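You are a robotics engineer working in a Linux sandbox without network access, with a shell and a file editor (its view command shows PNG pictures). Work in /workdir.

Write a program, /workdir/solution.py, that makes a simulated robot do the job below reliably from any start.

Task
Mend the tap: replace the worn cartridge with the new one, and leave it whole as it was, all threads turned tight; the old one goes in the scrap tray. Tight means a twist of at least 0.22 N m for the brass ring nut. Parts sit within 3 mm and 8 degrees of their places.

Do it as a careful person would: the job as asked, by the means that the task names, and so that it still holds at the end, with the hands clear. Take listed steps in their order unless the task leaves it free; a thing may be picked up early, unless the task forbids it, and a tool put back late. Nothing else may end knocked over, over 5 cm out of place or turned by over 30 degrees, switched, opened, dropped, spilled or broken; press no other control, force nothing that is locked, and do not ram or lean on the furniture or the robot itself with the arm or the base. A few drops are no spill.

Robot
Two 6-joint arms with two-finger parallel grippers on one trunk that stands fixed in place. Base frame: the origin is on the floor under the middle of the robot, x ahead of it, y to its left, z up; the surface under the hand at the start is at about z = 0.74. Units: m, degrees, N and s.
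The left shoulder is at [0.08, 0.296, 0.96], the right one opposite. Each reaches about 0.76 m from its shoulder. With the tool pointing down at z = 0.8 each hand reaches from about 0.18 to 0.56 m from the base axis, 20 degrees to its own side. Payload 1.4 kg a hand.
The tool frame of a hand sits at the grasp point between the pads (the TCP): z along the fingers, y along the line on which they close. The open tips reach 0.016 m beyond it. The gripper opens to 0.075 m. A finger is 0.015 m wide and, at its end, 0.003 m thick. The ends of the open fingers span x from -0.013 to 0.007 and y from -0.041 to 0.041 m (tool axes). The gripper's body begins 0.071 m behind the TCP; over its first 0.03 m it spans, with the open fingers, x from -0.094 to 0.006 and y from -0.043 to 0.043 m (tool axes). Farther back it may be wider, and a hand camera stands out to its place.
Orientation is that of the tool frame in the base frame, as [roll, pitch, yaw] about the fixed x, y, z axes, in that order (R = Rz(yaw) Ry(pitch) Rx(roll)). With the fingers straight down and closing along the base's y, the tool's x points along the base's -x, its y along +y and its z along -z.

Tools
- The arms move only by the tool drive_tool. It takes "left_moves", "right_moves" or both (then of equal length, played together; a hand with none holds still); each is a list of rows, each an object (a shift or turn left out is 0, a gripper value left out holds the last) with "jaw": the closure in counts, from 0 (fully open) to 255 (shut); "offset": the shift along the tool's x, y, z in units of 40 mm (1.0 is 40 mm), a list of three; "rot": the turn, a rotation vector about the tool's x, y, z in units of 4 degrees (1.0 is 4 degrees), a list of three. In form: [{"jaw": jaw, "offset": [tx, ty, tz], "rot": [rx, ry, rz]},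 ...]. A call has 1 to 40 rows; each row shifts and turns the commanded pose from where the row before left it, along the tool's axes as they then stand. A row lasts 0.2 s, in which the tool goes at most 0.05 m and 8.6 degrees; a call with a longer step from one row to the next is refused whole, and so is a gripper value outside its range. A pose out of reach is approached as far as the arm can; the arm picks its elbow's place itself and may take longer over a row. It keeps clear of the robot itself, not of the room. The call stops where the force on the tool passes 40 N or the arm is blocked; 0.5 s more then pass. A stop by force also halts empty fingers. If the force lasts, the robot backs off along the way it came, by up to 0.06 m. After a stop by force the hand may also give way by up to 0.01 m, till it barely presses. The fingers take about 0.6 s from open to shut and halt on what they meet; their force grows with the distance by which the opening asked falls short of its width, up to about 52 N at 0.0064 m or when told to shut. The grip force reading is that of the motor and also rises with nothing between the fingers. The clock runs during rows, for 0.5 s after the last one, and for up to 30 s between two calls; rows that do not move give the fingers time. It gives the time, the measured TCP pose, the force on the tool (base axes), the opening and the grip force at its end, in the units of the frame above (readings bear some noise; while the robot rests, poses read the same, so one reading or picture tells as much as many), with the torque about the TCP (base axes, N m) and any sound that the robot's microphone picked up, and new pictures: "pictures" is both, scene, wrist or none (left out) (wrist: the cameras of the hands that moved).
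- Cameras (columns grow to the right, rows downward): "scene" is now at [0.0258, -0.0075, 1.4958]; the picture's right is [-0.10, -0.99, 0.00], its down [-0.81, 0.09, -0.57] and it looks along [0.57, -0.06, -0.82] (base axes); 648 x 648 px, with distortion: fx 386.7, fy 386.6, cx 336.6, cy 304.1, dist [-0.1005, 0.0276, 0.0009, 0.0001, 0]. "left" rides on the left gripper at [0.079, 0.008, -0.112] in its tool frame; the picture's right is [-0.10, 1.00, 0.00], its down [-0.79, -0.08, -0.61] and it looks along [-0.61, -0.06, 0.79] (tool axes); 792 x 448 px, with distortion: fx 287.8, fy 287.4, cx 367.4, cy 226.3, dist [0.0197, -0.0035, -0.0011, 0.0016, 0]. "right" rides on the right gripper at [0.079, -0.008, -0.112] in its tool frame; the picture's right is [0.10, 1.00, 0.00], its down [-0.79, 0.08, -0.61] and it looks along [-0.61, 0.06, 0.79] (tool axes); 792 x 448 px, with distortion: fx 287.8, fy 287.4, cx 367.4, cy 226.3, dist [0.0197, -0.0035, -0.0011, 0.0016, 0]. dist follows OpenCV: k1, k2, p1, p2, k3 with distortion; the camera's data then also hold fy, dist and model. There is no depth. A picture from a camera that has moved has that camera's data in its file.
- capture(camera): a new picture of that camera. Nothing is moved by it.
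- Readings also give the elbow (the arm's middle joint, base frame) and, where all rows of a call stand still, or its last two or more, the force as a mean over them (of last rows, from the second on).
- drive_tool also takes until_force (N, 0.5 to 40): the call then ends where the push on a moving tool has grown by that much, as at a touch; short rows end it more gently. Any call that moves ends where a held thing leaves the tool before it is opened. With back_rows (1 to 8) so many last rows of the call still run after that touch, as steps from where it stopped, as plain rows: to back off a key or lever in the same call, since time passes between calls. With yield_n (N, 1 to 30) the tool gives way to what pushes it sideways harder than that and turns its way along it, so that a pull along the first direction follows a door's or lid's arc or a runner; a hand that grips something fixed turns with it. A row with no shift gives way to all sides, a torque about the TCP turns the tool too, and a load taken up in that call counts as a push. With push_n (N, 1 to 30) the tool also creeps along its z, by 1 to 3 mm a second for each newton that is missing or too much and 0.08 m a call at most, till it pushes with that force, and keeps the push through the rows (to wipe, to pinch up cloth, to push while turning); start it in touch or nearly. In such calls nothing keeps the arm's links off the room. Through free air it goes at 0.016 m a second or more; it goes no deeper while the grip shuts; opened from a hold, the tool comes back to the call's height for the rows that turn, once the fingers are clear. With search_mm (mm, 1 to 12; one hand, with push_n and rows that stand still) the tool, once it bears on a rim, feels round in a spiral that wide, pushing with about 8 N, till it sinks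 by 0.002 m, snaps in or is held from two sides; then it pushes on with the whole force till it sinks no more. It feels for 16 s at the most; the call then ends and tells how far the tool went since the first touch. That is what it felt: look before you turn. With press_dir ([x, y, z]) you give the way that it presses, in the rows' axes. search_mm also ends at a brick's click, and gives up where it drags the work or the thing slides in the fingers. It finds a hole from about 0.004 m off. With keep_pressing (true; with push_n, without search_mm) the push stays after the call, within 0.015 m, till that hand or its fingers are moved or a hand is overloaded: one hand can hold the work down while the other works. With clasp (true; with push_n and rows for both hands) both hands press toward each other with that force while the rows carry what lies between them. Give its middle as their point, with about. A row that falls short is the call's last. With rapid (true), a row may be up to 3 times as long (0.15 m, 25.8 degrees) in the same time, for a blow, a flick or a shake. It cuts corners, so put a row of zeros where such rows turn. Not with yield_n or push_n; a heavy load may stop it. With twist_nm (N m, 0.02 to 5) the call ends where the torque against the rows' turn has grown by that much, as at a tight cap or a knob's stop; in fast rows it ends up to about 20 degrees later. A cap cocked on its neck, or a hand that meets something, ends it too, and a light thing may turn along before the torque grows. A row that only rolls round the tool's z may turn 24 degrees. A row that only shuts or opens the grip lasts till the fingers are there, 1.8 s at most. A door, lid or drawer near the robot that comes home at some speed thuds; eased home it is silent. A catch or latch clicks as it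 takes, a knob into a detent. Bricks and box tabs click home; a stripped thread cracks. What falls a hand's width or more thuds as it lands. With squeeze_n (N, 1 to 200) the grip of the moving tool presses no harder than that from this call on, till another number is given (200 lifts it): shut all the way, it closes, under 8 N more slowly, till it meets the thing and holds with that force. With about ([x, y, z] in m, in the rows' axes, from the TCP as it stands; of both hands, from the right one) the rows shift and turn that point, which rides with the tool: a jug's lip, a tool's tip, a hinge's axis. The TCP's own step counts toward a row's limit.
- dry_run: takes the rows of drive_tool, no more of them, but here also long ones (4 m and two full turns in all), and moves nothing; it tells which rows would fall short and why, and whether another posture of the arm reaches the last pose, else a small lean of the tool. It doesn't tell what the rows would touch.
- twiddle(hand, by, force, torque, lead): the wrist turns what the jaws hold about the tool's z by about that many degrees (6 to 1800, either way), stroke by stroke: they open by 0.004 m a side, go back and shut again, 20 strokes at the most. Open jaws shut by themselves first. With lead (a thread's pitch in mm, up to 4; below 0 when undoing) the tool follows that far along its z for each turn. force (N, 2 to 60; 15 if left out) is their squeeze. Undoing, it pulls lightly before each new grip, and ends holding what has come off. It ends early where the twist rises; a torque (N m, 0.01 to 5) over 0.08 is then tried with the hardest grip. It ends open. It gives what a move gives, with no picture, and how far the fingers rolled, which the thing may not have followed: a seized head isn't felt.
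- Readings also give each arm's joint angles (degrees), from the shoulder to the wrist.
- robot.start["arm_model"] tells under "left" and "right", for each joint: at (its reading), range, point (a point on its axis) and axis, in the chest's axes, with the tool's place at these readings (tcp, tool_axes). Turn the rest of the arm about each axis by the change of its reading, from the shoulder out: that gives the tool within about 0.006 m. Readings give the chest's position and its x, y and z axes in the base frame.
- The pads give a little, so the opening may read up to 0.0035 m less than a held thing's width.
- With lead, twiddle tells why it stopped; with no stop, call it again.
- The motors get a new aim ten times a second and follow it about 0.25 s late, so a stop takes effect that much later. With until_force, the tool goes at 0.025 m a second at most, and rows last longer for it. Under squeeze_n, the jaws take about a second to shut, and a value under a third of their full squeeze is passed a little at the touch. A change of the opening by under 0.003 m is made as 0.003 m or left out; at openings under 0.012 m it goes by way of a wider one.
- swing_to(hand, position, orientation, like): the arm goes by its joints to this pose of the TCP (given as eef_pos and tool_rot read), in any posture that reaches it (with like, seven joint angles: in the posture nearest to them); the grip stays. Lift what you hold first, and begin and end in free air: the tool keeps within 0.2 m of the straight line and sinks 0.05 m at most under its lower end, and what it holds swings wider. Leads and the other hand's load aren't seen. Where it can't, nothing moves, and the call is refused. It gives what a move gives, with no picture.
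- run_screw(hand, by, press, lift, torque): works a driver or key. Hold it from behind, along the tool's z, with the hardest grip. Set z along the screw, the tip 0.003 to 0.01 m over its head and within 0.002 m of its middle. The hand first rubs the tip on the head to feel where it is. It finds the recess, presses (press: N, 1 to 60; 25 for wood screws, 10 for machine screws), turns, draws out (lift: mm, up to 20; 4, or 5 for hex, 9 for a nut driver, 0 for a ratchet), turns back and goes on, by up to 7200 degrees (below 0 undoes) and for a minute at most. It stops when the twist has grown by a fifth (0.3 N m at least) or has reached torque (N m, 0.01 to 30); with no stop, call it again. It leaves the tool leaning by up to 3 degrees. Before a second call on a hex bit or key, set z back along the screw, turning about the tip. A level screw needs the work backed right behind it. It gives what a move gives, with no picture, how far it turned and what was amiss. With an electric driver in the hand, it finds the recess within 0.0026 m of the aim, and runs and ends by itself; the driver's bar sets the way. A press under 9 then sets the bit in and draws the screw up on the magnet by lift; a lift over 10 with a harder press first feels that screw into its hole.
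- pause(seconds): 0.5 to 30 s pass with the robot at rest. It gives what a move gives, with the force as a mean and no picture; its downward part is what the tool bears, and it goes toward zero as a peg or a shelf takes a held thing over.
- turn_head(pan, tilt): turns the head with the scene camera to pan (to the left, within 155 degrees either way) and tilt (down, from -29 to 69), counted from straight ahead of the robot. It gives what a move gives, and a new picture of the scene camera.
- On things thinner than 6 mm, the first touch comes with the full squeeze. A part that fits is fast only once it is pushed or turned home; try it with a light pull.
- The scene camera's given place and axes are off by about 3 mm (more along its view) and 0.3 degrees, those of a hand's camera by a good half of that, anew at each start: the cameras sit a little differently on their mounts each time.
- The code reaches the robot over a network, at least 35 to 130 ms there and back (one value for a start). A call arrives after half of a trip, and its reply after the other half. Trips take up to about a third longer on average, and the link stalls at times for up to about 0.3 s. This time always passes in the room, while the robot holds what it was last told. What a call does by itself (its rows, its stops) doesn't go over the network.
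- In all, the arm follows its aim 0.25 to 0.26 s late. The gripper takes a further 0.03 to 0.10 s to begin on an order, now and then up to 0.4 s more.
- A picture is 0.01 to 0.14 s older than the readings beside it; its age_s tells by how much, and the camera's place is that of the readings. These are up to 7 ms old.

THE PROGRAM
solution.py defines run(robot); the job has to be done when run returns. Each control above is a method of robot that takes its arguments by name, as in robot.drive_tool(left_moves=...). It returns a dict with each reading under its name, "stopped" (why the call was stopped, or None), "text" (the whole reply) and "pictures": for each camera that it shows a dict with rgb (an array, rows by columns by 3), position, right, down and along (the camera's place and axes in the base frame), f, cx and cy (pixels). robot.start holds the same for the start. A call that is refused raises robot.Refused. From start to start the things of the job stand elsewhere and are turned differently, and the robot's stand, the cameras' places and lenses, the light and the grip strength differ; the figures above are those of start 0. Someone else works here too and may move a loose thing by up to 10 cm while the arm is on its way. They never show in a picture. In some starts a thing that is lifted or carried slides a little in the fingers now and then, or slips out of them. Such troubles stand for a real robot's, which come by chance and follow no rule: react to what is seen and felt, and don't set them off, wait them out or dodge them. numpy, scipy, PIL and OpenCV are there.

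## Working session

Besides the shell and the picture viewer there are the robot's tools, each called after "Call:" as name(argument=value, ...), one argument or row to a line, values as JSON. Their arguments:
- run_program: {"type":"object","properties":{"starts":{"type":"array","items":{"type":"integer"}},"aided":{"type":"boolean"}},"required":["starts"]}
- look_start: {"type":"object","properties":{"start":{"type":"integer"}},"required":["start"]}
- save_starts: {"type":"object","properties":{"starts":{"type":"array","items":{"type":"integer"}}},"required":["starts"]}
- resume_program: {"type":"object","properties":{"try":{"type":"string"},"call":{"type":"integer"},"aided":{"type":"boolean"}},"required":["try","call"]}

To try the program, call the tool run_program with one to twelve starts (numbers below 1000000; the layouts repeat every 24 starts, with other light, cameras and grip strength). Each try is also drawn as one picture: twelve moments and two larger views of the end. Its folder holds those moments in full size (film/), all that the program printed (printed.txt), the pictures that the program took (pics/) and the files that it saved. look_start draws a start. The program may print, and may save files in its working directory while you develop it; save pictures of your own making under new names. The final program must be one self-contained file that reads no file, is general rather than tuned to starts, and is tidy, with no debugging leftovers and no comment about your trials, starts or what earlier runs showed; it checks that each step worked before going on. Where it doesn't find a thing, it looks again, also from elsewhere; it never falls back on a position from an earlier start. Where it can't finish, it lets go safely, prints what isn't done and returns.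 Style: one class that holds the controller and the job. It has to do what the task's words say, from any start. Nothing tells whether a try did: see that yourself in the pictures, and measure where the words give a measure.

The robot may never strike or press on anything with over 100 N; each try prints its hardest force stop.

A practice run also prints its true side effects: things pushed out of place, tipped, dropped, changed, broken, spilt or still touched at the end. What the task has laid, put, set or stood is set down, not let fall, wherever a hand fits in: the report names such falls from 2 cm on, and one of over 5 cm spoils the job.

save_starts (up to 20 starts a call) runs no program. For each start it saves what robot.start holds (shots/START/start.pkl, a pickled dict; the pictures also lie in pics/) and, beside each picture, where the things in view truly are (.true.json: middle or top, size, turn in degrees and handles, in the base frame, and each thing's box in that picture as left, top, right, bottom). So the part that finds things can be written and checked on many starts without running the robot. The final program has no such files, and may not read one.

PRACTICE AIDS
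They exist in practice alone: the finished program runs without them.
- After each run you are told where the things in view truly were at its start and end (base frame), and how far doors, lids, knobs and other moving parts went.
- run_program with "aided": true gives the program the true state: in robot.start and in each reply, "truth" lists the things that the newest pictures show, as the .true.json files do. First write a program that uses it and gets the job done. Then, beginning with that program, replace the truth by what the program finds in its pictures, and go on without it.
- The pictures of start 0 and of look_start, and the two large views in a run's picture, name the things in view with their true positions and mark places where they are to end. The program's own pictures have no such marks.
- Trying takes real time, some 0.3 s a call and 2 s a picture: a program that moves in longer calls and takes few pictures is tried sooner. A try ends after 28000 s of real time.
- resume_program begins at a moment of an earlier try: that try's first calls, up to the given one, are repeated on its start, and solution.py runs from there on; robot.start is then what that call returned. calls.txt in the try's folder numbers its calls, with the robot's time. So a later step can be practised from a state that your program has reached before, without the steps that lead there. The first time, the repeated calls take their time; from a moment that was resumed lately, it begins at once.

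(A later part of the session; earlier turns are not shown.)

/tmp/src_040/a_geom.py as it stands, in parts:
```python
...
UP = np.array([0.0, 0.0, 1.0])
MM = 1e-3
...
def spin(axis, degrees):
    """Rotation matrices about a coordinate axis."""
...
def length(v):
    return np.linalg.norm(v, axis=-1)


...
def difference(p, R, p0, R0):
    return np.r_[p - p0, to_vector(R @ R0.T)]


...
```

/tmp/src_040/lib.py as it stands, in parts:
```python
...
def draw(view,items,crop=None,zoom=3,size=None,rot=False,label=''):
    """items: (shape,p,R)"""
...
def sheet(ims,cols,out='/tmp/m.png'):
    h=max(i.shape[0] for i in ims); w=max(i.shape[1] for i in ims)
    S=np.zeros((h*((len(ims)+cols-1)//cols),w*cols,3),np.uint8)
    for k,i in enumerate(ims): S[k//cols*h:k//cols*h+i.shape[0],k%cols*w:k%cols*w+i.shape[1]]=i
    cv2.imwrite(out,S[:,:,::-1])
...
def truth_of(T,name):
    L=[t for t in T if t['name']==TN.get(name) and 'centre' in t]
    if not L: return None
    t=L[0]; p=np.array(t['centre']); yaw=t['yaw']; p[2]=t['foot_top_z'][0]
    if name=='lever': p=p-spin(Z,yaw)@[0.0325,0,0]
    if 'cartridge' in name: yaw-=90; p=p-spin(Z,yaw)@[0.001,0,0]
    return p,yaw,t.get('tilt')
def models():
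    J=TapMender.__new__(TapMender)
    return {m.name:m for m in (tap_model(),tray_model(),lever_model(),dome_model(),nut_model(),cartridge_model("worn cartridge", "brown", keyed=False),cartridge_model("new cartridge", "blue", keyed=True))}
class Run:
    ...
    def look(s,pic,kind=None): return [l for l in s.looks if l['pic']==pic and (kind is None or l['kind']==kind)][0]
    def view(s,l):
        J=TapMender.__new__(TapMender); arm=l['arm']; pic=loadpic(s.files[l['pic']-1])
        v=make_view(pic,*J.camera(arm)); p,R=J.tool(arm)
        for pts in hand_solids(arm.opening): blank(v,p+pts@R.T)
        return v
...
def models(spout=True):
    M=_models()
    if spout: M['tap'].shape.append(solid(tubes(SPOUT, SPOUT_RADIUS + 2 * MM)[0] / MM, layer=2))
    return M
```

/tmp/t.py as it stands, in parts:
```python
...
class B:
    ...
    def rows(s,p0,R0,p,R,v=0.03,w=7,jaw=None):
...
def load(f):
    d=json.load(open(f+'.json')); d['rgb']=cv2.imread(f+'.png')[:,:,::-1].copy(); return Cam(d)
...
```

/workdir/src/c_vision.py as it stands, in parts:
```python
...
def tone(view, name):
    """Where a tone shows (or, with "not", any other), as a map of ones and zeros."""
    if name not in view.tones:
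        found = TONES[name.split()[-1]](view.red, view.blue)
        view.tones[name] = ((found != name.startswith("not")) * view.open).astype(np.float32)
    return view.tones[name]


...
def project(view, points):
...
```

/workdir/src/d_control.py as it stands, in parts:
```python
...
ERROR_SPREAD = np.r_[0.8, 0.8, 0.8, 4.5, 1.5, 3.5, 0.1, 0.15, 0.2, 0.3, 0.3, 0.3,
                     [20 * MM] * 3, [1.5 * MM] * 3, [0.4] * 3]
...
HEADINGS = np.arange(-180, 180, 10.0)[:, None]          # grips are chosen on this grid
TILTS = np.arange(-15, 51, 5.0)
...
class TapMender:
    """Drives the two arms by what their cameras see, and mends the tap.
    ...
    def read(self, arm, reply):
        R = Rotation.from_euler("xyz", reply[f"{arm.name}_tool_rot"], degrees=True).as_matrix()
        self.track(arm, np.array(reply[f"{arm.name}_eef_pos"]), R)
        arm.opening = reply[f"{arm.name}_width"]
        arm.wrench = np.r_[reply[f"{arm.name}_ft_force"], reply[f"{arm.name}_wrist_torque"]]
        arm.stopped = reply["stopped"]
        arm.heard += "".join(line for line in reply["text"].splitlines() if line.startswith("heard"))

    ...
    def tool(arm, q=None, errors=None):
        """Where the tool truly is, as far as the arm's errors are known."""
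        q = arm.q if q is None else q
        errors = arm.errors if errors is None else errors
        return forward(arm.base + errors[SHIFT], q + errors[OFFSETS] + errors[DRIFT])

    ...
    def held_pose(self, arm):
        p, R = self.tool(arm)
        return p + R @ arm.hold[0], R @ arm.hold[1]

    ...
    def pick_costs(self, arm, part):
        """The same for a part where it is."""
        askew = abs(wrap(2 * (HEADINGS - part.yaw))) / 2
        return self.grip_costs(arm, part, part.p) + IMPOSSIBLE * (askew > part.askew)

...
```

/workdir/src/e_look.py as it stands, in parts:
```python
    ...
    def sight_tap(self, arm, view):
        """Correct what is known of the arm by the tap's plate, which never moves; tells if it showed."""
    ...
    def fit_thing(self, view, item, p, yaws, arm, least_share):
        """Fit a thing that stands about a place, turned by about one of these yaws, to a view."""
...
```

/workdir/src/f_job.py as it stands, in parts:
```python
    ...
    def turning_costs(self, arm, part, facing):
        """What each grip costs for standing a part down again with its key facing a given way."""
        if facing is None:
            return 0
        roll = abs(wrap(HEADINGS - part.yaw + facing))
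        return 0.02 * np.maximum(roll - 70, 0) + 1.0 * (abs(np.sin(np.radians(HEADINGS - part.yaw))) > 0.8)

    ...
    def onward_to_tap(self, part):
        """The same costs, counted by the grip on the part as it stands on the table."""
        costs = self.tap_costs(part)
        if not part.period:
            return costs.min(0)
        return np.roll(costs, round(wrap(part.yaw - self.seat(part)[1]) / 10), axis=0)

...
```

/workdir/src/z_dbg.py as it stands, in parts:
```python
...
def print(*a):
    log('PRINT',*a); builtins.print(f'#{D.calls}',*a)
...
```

```bash
cd /workdir; cat src/lib.py | head -60; cat /tmp/reg.py; src/pv 0.8 2 048_start93:36,39,44,34
```

```text
import pickle, json, glob, time, os
for f in ('a_geom','b_shapes','c_vision'): exec(open(f'/workdir/src/{f}.py').read())
np.set_printoptions(precision=2,suppress=True,linewidth=200)
def loadpic(f):
    d=json.load(open(f+'.json')); d['rgb']=cv2.imread(f+'.png')[:,:,::-1].copy(); return d
def draw(view,items,crop=None,zoom=3,size=None,rot=False,label=''):
    """items: (shape,p,R)"""
    im=view.rgb.astype(np.uint8).copy(); H,W=im.shape[:2]
    edge=cv2.morphologyEx(view.open,cv2.MORPH_GRADIENT,np.ones((2,2),np.uint8))>0
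    im[edge]=(im[edge]*0.5+np.array([128,0,128])*0.9).astype(np.uint8)
    if crop is None: x0,y0,x1,y1=0,0,W,H
    else:
        c,h=crop; x0,y0=int(c[0]-h),int(c[1]-h); x1,y1=x0+2*int(h),y0+2*int(h)
    if size: zoom=size/(x1-x0)
    M=np.array([[zoom,0,-(x0-0.5)*zoom-0.5],[0,zoom,-(y0-0.5)*zoom-0.5]])
    im=cv2.warpAffine(im,M,(int(round((x1-x0)*zoom)),int(round((y1-y0)*zoom))),flags=cv2.INTER_CUBIC)
    f=lambda u: tuple(np.rint((M[:,:2]@u+M[:,2])*16).astype(int))
    for shape,p,R in items:
        for pc in outline(view,shape,p,R):
            off,ok=find_edges(view,pc,2)
            for u,n,o,k in zip(pc.pixels,pc.normals,off,ok):
                cv2.circle(im,f(u),20,(0,255,255) if k and abs(o)<1.2 else (255,60,60),-1,cv2.LINE_AA,4)
    if rot: im=im[::-1,::-1].copy()
    if label: cv2.putText(im,label,(3,12),0,0.42,(255,255,0),1)
    return im
def sheet(ims,cols,out='/tmp/m.png'):
    h=max(i.shape[0] for i in ims); w=max(i.shape[1] for i in ims)
    S=np.zeros((h*((len(ims)+cols-1)//cols),w*cols,3),np.uint8)
    for k,i in enumerate(ims): S[k//cols*h:k//cols*h+i.shape[0],k%cols*w:k%cols*w+i.shape[1]]=i
    cv2.imwrite(out,S[:,:,::-1])
def tr(o,name):
    L=[t for t in o['truth'] if name in t['name'] and ('centre' in t or 'top' in t)]
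    return (np.array(L[0].get('centre',L[0].get('top'))),L[0]['yaw']) if L else None
exec(''.join(open(f'/workdir/src/{f}.py').read() for f in ('d_control','e_look','f_job')))
TN={'lever':'tap lever','dome':'chrome dome','ring nut':'brass ring nut','worn cartridge':'worn cartridge','new cartridge':'new cartridge','scrap tray':'scrap tray','tap':'chrome dome'}
def truth_of(T,name):
    L=[t for t in T if t['name']==TN.get(name) and 'centre' in t]
    if not L: return None
    t=L[0]; p=np.array(t['centre']); yaw=t['yaw']; p[2]=t['foot_top_z'][0]
    if name=='lever': p=p-spin(Z,yaw)@[0.0325,0,0]
    if 'cartridge' in name: yaw-=90; p=p-spin(Z,yaw)@[0.001,0,0]
    return p,yaw,t.get('tilt')
def models():
    J=TapMender.__new__(TapMender)
    return {m.name:m for m in (tap_model(),tray_model(),lever_model(),dome_model(),nut_model(),cartridge_model("worn cartridge", "brown", keyed=False),cartridge_model("new cartridge", "blue", keyed=True))}
class Run:
    def __init__(s,d):
        s.d=glob.glob('/workdir/runs/'+d)[0]; s.looks,s.moves=pickle.load(open(s.d+'/looks.pkl','rb'))
        s.files=sorted((f[:-4] for f in glob.glob(s.d+'/pics/*.png') if not os.path.basename(f).startswith('000')),key=lambda f:int(os.path.basename(f).split('_')[0]))
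    def look(s,pic,kind=None): return [l for l in s.looks if l['pic']==pic and (kind is None or l['kind']==kind)][0]
    def view(s,l):
        J=TapMender.__new__(TapMender); arm=l['arm']; pic=loadpic(s.files[l['pic']-1])
        v=make_view(pic,*J.camera(arm)); p,R=J.tool(arm)
        for pts in hand_solids(arm.opening): blank(v,p+pts@R.T)
        return v
_models=models
def models(spout=True):
    M=_models()
    if spout: M['tap'].shape.append(solid(tubes(SPOUT, SPOUT_RADIUS + 2 * MM)[0] / MM, layer=2))
    return M
# replay all logged looks with the present code; report changed verdicts
exec(open('/workdir/src/lib.py').read())
import sys,copy,re,itertools
J=TapMender.__new__(TapMender); J.key_missed=[]
_f=fit; F=[]
def fit(*a,**k):
    r=_f(*a,**k); F.append((r.hits,round(float(r.share),2))); return r
def fresh(M,it):
    n=M[it.name]; n.p,n.yaw,n.where=it.p,it.yaw,it.where
    if getattr(it,'lying',0): vars(n).update(n.stances[1])
    return n
tot=0; T=0
for d in sorted(glob.glob('/workdir/runs/'+sys.argv[1])):
    r=Run(os.path.basename(d)); L=[s.strip() for s in open(d+'/log.txt') if re.match(r' *sight_(tap|thing|held)\(',s)]
    assert len(L)==len(r.looks),(len(L),len(r.looks))
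    for k,grp in itertools.groupby(zip(r.looks,L),key=lambda e:e[0]['pic']):
        v=None
        for l,s in grp:
            M=models(l["arm"] is not None); J.tap=fresh(M,l['tap']); J.tray=M['scrap tray']; J.new=M['new cartridge']; J.worn=M['worn cartridge']; arm=l['arm']
            if v is None: v=r.view(l) if arm else make_view(loadpic(r.files[k-1]))
            if arm and arm.part: arm.part=fresh(M,arm.part)
            F.clear(); t0=time.time(); ex=''
            if l['kind']=='sight_thing':
                it=fresh(M,l['item']); ok=J.sight_thing(v,it,*l['args'],arm); m=re.search(r'\] \[([-\d. ]+)\] ',s)
                if ok and m and it.name!='tap':
                    e=(it.p-J.tap.p)*1e3-np.array(m[1].split(),float)
                    if length(e)>3: ex=f'moved {e}'
            elif l['kind']=='sight_tap':
                ok=J.sight_tap(arm,v); m=re.search(r' p \[([-\d. ]+)\]',s); e=(J.tool(arm)[0]-J.tap.p)*1e3-np.array(m[1].split(),float)
                if length(e)>1.5: ex=f'moved {e}'
            else: ok=J.sight_held(arm,v)
            tot+=1; T+=time.time()-t0
            if bool(ok)!=(' True ' in s) or ex: print(d[-11:],s[:75],'->',ok,F,ex)
print(tot,T/tot)
```

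View /tmp/m.png

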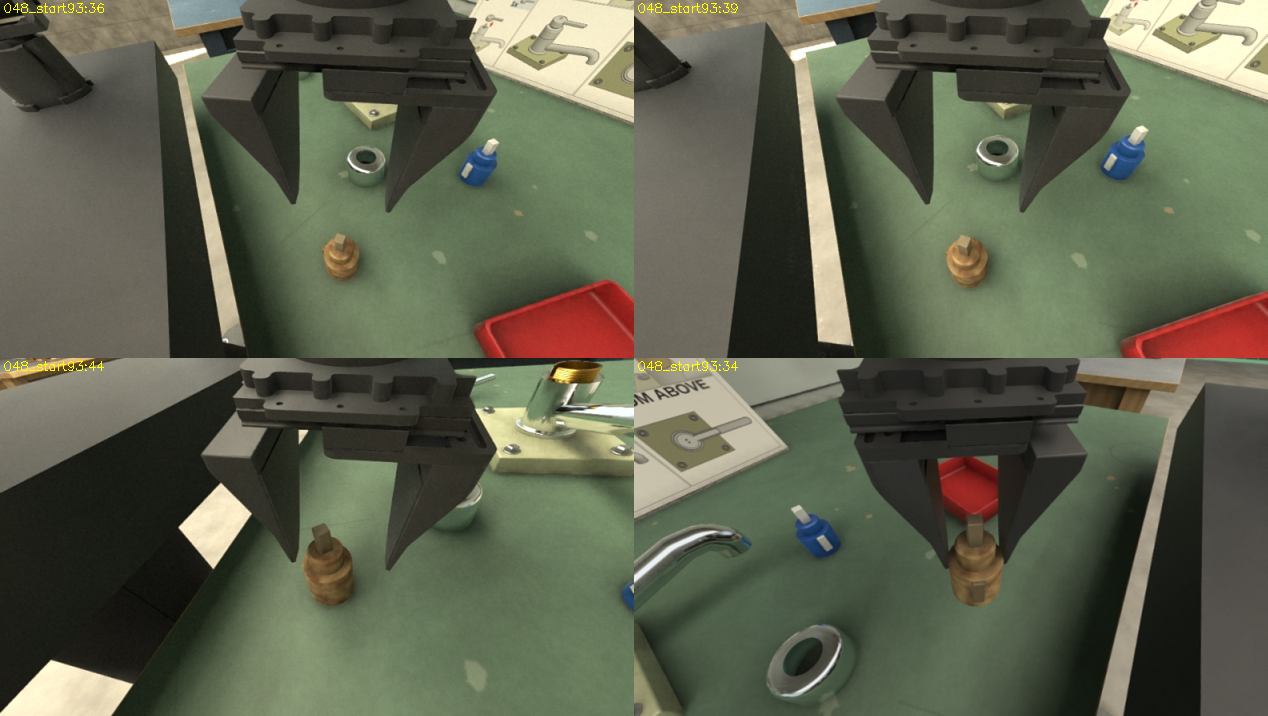

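```bash
cd /workdir; cat > /tmp/t13.py <<'E'
# colour of each part (interior pixels at truth/estimated pose), over runs and cameras
exec(open('/workdir/src/lib.py').read())
import sys,re
M=models(); rows=[]
for d in sorted(glob.glob('/workdir/runs/0[34]*')):
    if not os.path.exists(d+'/looks.pkl') or int(os.path.basename(d)[:3])<36 or 43<=int(os.path.basename(d)[:3])<=47: continue
    try: r=Run(os.path.basename(d))
    except Exception as e: continue
    done={}
    for l in r.looks:
        if l['arm'] is None or l['kind']=='sight_tap' or l['pic']>len(r.files): continue
        it=l['item'] if l['kind']=='sight_thing' else l['arm'].part
        if it is None or it.name not in ('worn cartridge','ring nut','new cartridge'): continue
        key=(it.name,l['arm'].name,l['kind'])
        if done.get(key,0)>=2: continue
        t=truth_of(l['truth'],it.name)
        if t is None or (t[2] or 0)>10: continue
        done[key]=done.get(key,0)+1
        v=r.view(l); m=M[it.name]
        p=t[0]+l['off']
        if l['kind']=='sight_held': p=TapMender.__new__(TapMender).held_pose(l['arm'])[0]
        else: p=it.p if length(it.p-p)<0.012 else p
        mask=np.zeros(v.open.shape,np.uint8)
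        cv2.fillConvexPoly(mask,cv2.convexHull(np.rint(project(v,p+m.shape[0].points)).astype(np.int32)),1)
        mask=cv2.erode(mask,np.ones((7,7),np.uint8))&v.open
        nt=mask.astype(bool)&(np.hypot(v.red,v.blue)>0.2)
        if nt.sum()<80: continue
        a,b=v.red[nt],v.blue[nt]
        rows.append((it.name,os.path.basename(d),l['pic'],l['arm'].name,np.percentile(a,[15,50,85]),np.percentile(b,[15,50,85]),tone(v,m.shape[0].tone)[nt].mean()))
pickle.dump(rows,open('/tmp/tones.pkl','wb'))
for n in ('worn cartridge','ring nut','new cartridge'):
    R=[x for x in rows if x[0]==n]; A=np.array([x[4] for x in R]); B=np.array([x[5] for x in R])
    print(n,len(R),'red med',np.percentile(A[:,1],[0,5,50,95,100]),'lo',A[:,0].min(),'hi',A[:,2].max(),'blue med',np.percentile(B[:,1],[0,5,50,95,100]),'lo',B[:,0].min(),'hi',B[:,2].max())
    for x in sorted(R,key=lambda x:x[6])[:7]: print('  ',*x[1:6],round(x[6],2))
E
python3 /tmp/t13.py
```

```text
worn cartridge 324 red med [0.33 0.37 0.39 0.41 0.43] lo 0.299468994140625 hi 0.5689650535583496 blue med [-0.25 -0.21 -0.18 -0.17 -0.15] lo -0.3274070501327515 hi -0.05403470993041992
   039_start67 33 right [0.3  0.4  0.44] [-0.2  -0.17 -0.05] 0.84
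   048_start89 29 left [0.31 0.37 0.4 ] [-0.19 -0.15 -0.09] 0.84
   042_start89 34 left [0.32 0.38 0.4 ] [-0.19 -0.16 -0.09] 0.86
   041_start81 26 right [0.37 0.4  0.43] [-0.31 -0.21 -0.17] 0.87
   037_start57 31 right [0.36 0.38 0.41] [-0.28 -0.2  -0.16] 0.87
   036_start54 28 left [0.33 0.38 0.41] [-0.25 -0.19 -0.13] 0.87
   048_start70 30 left [0.36 0.39 0.42] [-0.24 -0.18 -0.14] 0.87
ring nut 243 red med [0.23 0.31 0.39 0.43 0.45] lo 0.04362967014312744 hi 0.9201941490173344 blue med [-0.95 -0.87 -0.77 -0.69 -0.56] lo -1.1235562920570374 hi -0.08743729591369628
   042_start89 26 left [0.04 0.23 0.28] [-0.89 -0.79 -0.61] 0.59
   039_start64 26 left [0.35 0.4  0.49] [-0.89 -0.66 -0.16] 0.68
   038_start63 31 left [0.31 0.43 0.92] [-0.73 -0.56 -0.09] 0.69
   048_start93 26 left [0.35 0.41 0.47] [-0.93 -0.67 -0.14] 0.72
   048_start89 24 left [0.33 0.45 0.46] [-0.71 -0.68 -0.44] 0.9
   042_start89 90 left [0.18 0.41 0.46] [-0.75 -0.69 -0.42] 0.9
   038_start63 32 left [0.28 0.42 0.44] [-0.84 -0.77 -0.45] 0.9
new cartridge 240 red med [-0.7  -0.53 -0.43 -0.18  0.18] lo -0.7427473545074463 hi 0.2120145797729492 blue med [0.17 0.57 0.71 0.75 0.77] lo 0.0967475414276123 hi 0.8122475147247314
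   036_start55 40 left [0.02 0.18 0.19] [0.12 0.17 0.36] 0.13
   041_start79 42 left [-0.18  0.18  0.2 ] [0.12 0.17 0.59] 0.18
   036_start55 39 left [-0.2   0.18  0.19] [0.13 0.17 0.64] 0.23
   041_start79 41 left [-0.23  0.17  0.19] [0.12 0.19 0.65] 0.25
   038_start63 46 left [-0.25  0.16  0.21] [0.1  0.19 0.64] 0.29
   042_start87 41 left [-0.19  0.14  0.2 ] [0.13 0.2  0.63] 0.32
   038_start63 45 left [-0.21  0.11  0.21] [0.11 0.24 0.61] 0.34
```

```bash
cd /workdir; cat > /tmp/t14.py <<'E'
exec(open('/workdir/src/lib.py').read())
import sys
ims=[]
for s in sys.argv[2:]:
  d,ks=s.split(':'); r=Run(d)
  for k in map(int,ks.split(',')):
    l=r.look(k,'sight_thing'); v=r.view(l); M=models(); it=M[l['item'].name]
    t=truth_of(l['truth'],it.name); p=t[0]+l['off']
    J=TapMender.__new__(TapMender); J.tap=M['tap']; J.lever=M['lever']
    f=J.fit_thing(v,it,p,[t[1]],l['arm'],0.1); res=f.lesson[2]
    c=project(v,f.p+0.02*UP)
    ims.append(draw(v,[(it.shape,p+res.x[:3],spin(Z,t[1]))],(c,45),size=270,rot=True,label=f'{k} {res.hits} {res.share:.2f}'))
    v2=Record(**vars(v)); v2.rgb=np.dstack([tone(v,it.shape[0].tone)*255,tone(v,'table')*255,0*v.red]); ims.append(draw(v2,[],(c,45),size=270,rot=True))
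    print(k,(f.p-p)*1e3,res.x*[1e3,1e3,1e3,1,1,1])
sheet(ims,int(sys.argv[1]))
E
python3 /tmp/t14.py 4 048_start93:36,39,40,44
```

```text
36 [9.18 1.04 0.  ] [ 0.72 -0.61 -2.15  0.55 -0.4  -0.89]
39 [8.87 0.71 0.  ] [ 0.28  0.78 -1.45  0.55  0.61  0.53]
40 [12.4  -0.76  0.  ] [ 0.    1.69 -1.08  0.83 -0.85  0.37]
44 [ 3.13 -2.15  0.  ] [-1.36  3.28 -7.7   3.35  1.4   2.11]
```

View /tmp/m.png

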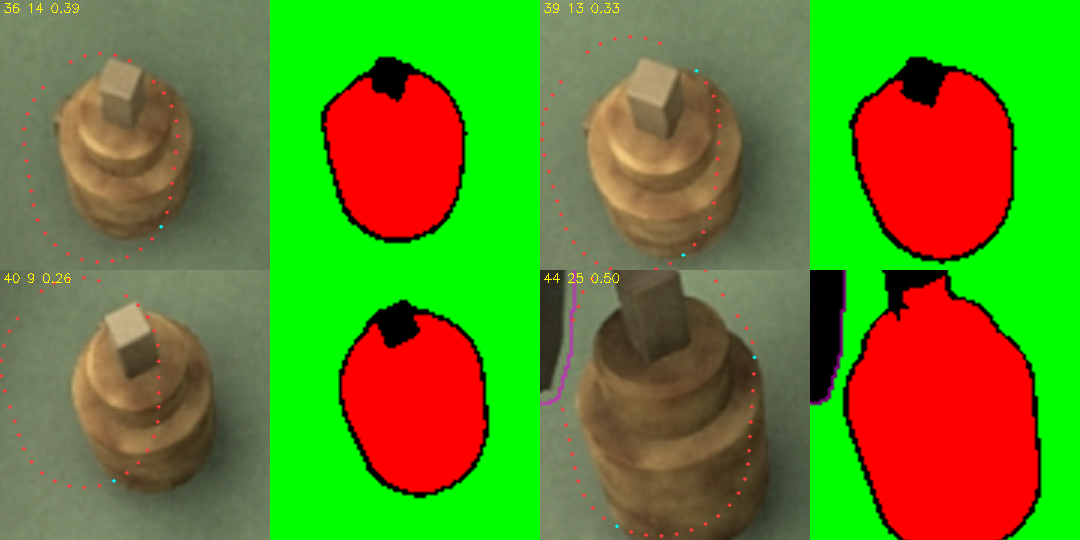

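```bash
cd /workdir; grep "sight_tap(right" runs/048_start93/log.txt | cut -c1-260 | head; python3 - <<'E'
exec(open('/workdir/src/lib.py').read())
r=Run('048_start93')
for k in (35,36,44,50,51,52):
    l=r.look(k); a=l['arm']; print(k,a.q,a.errors[:6],a.errors[12:15]*1e3,np.sqrt(np.diag(a.doubt))[12:15]*1e3)
l=r.look(35); v=r.view(l); M=models(); tap=M['tap']; tap.p,tap.yaw=l['tap'].p,l['tap'].yaw
J=TapMender.__new__(TapMender); J.tap=tap
print(J.sight_tap(l['arm'],v))
cv2.imwrite('/tmp/m.png',draw(v,[(tap.shape,tap.p,spin(Z,tap.yaw))],zoom=1.5,rot=True)[:,:,::-1])
print(l['off']*1e3, [x['arm'].errors[12:15]*1e3 for x in r.looks if x['pic']==33][0])
E
```

```text
    sight_tap(right) pic 35 True [(57, 0.66), (52, 0.6)] x [-1.7 -2.8 1.2 -0.3 0.5 -0.3] p [-97.5 -91.6 118.5]
35 [54.12 48.07 49.55 47.77  1.91  3.32] [0. 0. 0. 0. 0. 0.] [0. 0. 0.] [20. 20. 20.]
36 [54.12 31.31 71.86 75.21  0.22 -3.09] [ 0.25  0.15  0.07 -4.4  -0.77 -2.45] [ -9.39 -11.52 -28.  ] [7.09 4.84 7.18]
44 [ 55.14  39.09  80.    60.7   -4.46 -41.85] [ 0.44  0.58  0.07 -3.9   1.   -2.29] [-15.17  -8.84 -15.46] [6.68 4.65 6.64]
50 [51.5  36.77 73.07 68.15 -0.6   4.16] [ 0.14  1.05  0.14 -3.59  0.8  -2.38] [-17.25  -5.68  -5.52] [6.35 4.45 6.19]
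51 [52.31 40.48 79.63 57.43 -0.37  4.81] [ 0.06  1.07  0.15 -3.47  0.67 -2.4 ] [-17.27  -5.08  -4.48] [6.29 4.41 6.17]
52 [53.09 33.27 74.11 69.75  0.24  5.51] [-0.17  1.22  0.45 -3.79  0.23 -2.48] [-17.41  -3.78  -0.12] [6.24 4.37 6.01]
True
[-0.41  2.31  0.  ] [-14.63  -2.15  -2.7 ]
```

View /tmp/m.png

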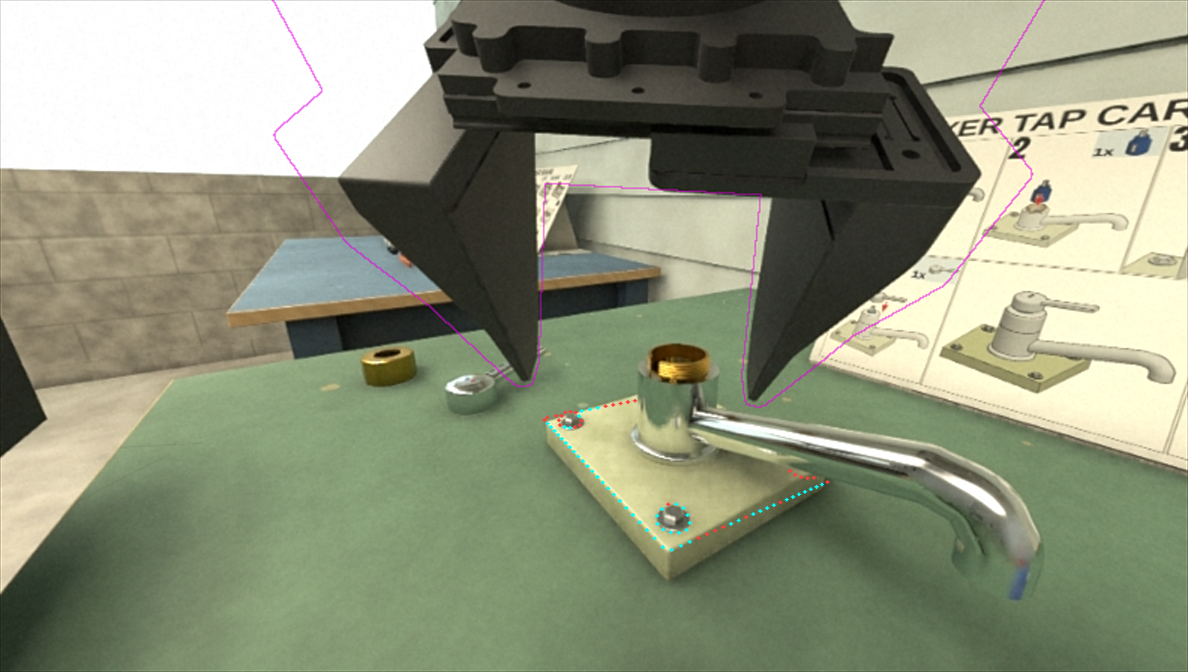

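```bash
cd /workdir; cat > /tmp/t15.py <<'E'
exec(open('/workdir/src/lib.py').read())
rows=[];mains=[]
for d in sorted(glob.glob('/workdir/runs/0[34]*')):
    n=int(os.path.basename(d)[:3])
    if not os.path.exists(d+'/looks.pkl') or n<36 or 43<=n<=47: continue
    r=Run(os.path.basename(d)); L={}
    for l in r.looks:
        if l['arm'] is not None: L.setdefault(l['arm'].name,[]).append(l)
    if not L: continue
    main=max(L,key=lambda k:len(L[k])); a=L[main][-1]['arm']; mains.append(np.r_[a.errors[12:15]*1e3,a.errors[:6],np.sqrt(np.diag(a.doubt))[12:15]*1e3])
    for k in L:
        if k!=main and len(L[k])>3:
            b=L[k][-1]['arm']; c=L[k][1]['arm']
            rows.append(np.r_[(b.errors[12:15]-a.errors[12:15])*1e3,(c.errors[12:15]-a.errors[12:15])*1e3,np.sqrt(np.diag(b.doubt))[12:15]*1e3])
rows=np.array(rows); mains=np.array(mains)
print(len(mains),'main mean',mains.mean(0),'\n sd',mains.std(0),'\n max',abs(mains).max(0))
print(len(rows),'diff mean',rows.mean(0),'\n sd',rows.std(0),'\n max',abs(rows).max(0))
E
python3 /tmp/t15.py
```

```text
63 main mean [ 0.89  2.45 -1.22  0.21  0.09  0.18 -0.4   0.52  0.    1.14  2.29  2.3 ] 
 sd [10.42  4.39  2.55  0.41  0.43  0.43  2.44  1.27  1.7   0.3   0.74  0.37] 
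 max [27.58 16.23  8.82  1.25  1.51  1.48  6.28  3.27  4.62  2.29  4.43  3.56]
46 diff mean [ 4.23  2.85  0.68  5.12 -0.03 -4.67  5.63  4.2   5.02] 
 sd [16.46  6.41  4.94 15.27  5.91  5.61  0.36  0.27  0.65] 
 max [33.67 27.89 15.59 32.56 18.35 26.72  6.25  4.76  6.12]
```

```bash
cd /workdir; cp -r src /tmp/src_048; cat > /tmp/t16.py <<'E'
exec(open('/workdir/src/lib.py').read())
import copy
out={}
for d in sorted(glob.glob('/workdir/runs/0[34]*')):
    n=int(os.path.basename(d)[:3])
    if not os.path.exists(d+'/looks.pkl') or n<36 or 43<=n<=47: continue
    r=Run(os.path.basename(d)); L={}
    for l in r.looks:
        if l['arm'] is not None: L.setdefault(l['arm'].name,[]).append(l)
    if not L: continue
    main=max(L,key=lambda k:len(L[k]))
    for k in L:
        if len(L[k])<=3: continue
        l=L[k][0]; last=L[k][-1]['arm']
        if l['kind']!='sight_tap': continue
        for nm,sp in (('old',[20,20,20]),('new',[15,10,4])):
            ERROR_SPREAD[12:15]=np.array(sp)*MM
            a=copy.deepcopy(l['arm']); a.doubt=np.diag(ERROR_SPREAD**2); l2=dict(l,arm=a); v=r.view(l2)
            M=models(); tap=M['tap']; tap.p,tap.yaw=l['tap'].p,l['tap'].yaw
            J=TapMender.__new__(TapMender); J.tap=tap
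            ok=J.sight_tap(a,v)
            q=L[k][2]['arm'].q
            e=difference(*J.tool(a,q),*J.tool(last,q))*[1e3,1e3,1e3,1,1,1]
            out.setdefault((k==main,nm),[]).append((ok,e,os.path.basename(d)))
for key,v in out.items():
    E=np.array([x[1] for x in v if x[0]]); print(key,len(E),len(v),'mean',E.mean(0),'sd',E.std(0),'max',abs(E).max(0),[x[2] for x in v if not x[0]])
E
python3 /tmp/t16.py
```

```text
(True, 'old') 63 63 mean [-0.54 -0.47  0.73  0.07 -0.45 -0.11] sd [1.7  1.56 0.97 0.24 0.25 0.17] max [4.8  4.2  4.69 0.76 1.36 0.48] []
(True, 'new') 63 63 mean [-0.43 -0.57  0.81  0.08 -0.44 -0.11] sd [1.71 1.52 0.93 0.24 0.23 0.17] max [4.99 4.28 4.81 0.85 1.13 0.48] []
(False, 'old') 46 46 mean [ 0.62 -1.27 -7.59  0.48  0.54  0.09] sd [4.06 2.82 4.45 0.82 0.73 0.16] max [21.96  7.07 30.89  2.67  1.87  0.84] []
(False, 'new') 46 46 mean [-0.05 -2.16 -5.46  0.38  0.59  0.02] sd [3.85 4.12 2.34 0.85 0.7  0.37] max [20.95 21.52 11.27  2.58  2.17  2.29] []
```

```bash
cd /workdir; src/lg 048_start95 "put_on(new" 400 "follow|sight|rise|carry|sink|is_bare|release|set_down|find" | head -48 | tail -22; python3 - <<'E'
exec(open('/workdir/src/lib.py').read())
r=Run('048_start95')
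st=pickle.load(open(r.d+'/state_203.pkl','rb'))[0]
J=TapMender.__new__(TapMender); J.__dict__=st
for k in (45,46,47):
    l=r.look(k,'sight_thing'); arm=l['arm']; J.new.p,J.new.yaw=l['item'].p,l['item'].yaw
    c=J.pick_costs(arm,J.new); t=J.turning_costs(arm,J.new,180); o=J.onward_to_tap(J.new)
    for nm,x in (('turn',c+t),('tap',c+o)):
        i=np.argsort(x.ravel())[:4]; print(k,nm,[(HEADINGS[a,0],TILTS[b],round(x[a,b],2)) for a,b in zip(*np.unravel_index(i,x.shape))])
E
```

```text
    travel(left,0.058) #246 t409.6 l p[-47.6 -348.3 114.1] h70 tl-15.8,-2.1 w58.4 F[-1.9 0.6 0.6] Tz-0.04
    travel(left,0.058) #248 t414.2 l p[-55.4 -354.1 111.8] h-20 tl24.6,0.3 w58.4 F[1.2 0.5 1.5] Tz-0.01
    travel(left,0.058) #250 t418.9 l p[-47.3 -349.4 120.6] h70 tl-16.0,-2.5 w58.4 F[-2.4 1.7 0.7] Tz-0.03
    travel(left,0.058) #252 t423.5 l p[-58.9 -352. 104.9] h-20 tl23.3,1.0 w58.4 F[-0.8 1.5 0.7] Tz0.03
  > pick(left,new cartridge) #253 t423.5
    travel(left,0.058) #254 t428.2 l p[-47.9 -346.6 109.1] h70 tl-15.7,-2.0 w58.4 F[-1.6 1. 2.1] Tz-0.02
    settle(left,0.0025) True #256 t429.7 l p[-51.2 -350.2 89.1] h70 tl-15.5,-0.8 w58.4 F[0. 0.1 1.5] Tz-0.05
    settle(left,0.0015) False #262 t434.8 l p[-50.6 -351.2 41.6] h70 tl-14.9,0.1 w58.4 F[-7.1 5.2 0.3] Tz-0.02
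    settle(left) False #268 t439.5 l p[-52.8 -350.7 35.7] h70 tl-14.8,0.6 w58.4 F[-3.9 3.8 -0.3] Tz0.04
    grasp(left,new cartridge) #269 t440.9 l p[-51.6 -350.1 37.8] h70 tl-14.8,0.6 w34.0 F[-1.8 -0.1 0.4] Tz-0.02
  > park(left,left,180) #271 t442.6
    travel(left) #272 t447.1 l p[-154.3 -24.2 115.7] h-40 tl-14.0,0.1 w34.0 F[3. -2. -0.4] Tz0.03
      settle(left,0.002) True #274 t448.8 l p[-152.5 -21.5 48.9] h-40 tl-14.4,0.3 w34.0 F[0.5 -0.7 1.] Tz0.05
PRINT Setback while fitting the new cartridge: no grip suits the new cartridge
> recover() #283 t457.5
> put_on(new cartridge) #286 t460.7
  > pick(left,new cartridge) #286 t460.7
    travel(left,0.058) #287 t463.2 l p[-154.6 -23.1 117.5] h-0 tl5.0,0.1 w58.0 F[2.3 -0.7 1.4] Tz-0.02
    settle(left,0.0025) True #289 t464.9 l p[-153.8 -16.5 90.8] h0 tl4.9,-0.1 w58.0 F[0.3 -1.3 3.] Tz0.03
    settle(left,0.0015) True #291 t466.3 l p[-154.9 -18.3 40.2] h-0 tl4.7,-0.1 w58.0 F[1.9 0.8 1.4] Tz-0.04
    settle(left) True #295 t469.1 l p[-154. -19.4 41.2] h-0 tl5.1,-0.1 w58.0 F[-3. -0.2 1.8] Tz0.03
    grasp(left,new cartridge) #296 t470.9 l p[-155.2 -19.1 39.8] h-0 tl4.5,-0.0 w33.4 F[-0.3 0.8 1.4] Tz0.02
45 turn [(np.float64(-20.0), np.float64(25.0), np.float64(1.61)), (np.float64(-20.0), np.float64(30.0), np.float64(1.7)), (np.float64(-30.0), np.float64(25.0), np.float64(1.79)), (np.float64(-20.0), np.float64(35.0), np.float64(1.8))]
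45 tap [(np.float64(10.0), np.float64(30.0), np.float64(12.61)), (np.float64(10.0), np.float64(35.0), np.float64(12.93)), (np.float64(0.0), np.float64(25.0), np.float64(13.16)), (np.float64(90.0), np.float64(5.0), np.float64(14.08))]
46 turn [(np.float64(70.0), np.float64(-15.0), np.float64(1.45)), (np.float64(-20.0), np.float64(25.0), np.float64(1.6)), (np.float64(-20.0), np.float64(30.0), np.float64(1.7)), (np.float64(-30.0), np.float64(25.0), np.float64(1.79))]
46 tap [(np.float64(10.0), np.float64(30.0), np.float64(12.51)), (np.float64(0.0), np.float64(25.0), np.float64(12.87)), (np.float64(10.0), np.float64(35.0), np.float64(12.93)), (np.float64(20.0), np.float64(35.0), np.float64(13.32))]
47 turn [(np.float64(-20.0), np.float64(25.0), np.float64(1.6)), (np.float64(-20.0), np.float64(30.0), np.float64(1.7)), (np.float64(-30.0), np.float64(25.0), np.float64(1.78)), (np.float64(-20.0), np.float64(35.0), np.float64(1.8))]
47 tap [(np.float64(10.0), np.float64(30.0), np.float64(12.56)), (np.float64(10.0), np.float64(35.0), np.float64(12.93)), (np.float64(0.0), np.float64(25.0), np.float64(13.07)), (np.float64(90.0), np.float64(5.0), np.float64(14.08))]
```

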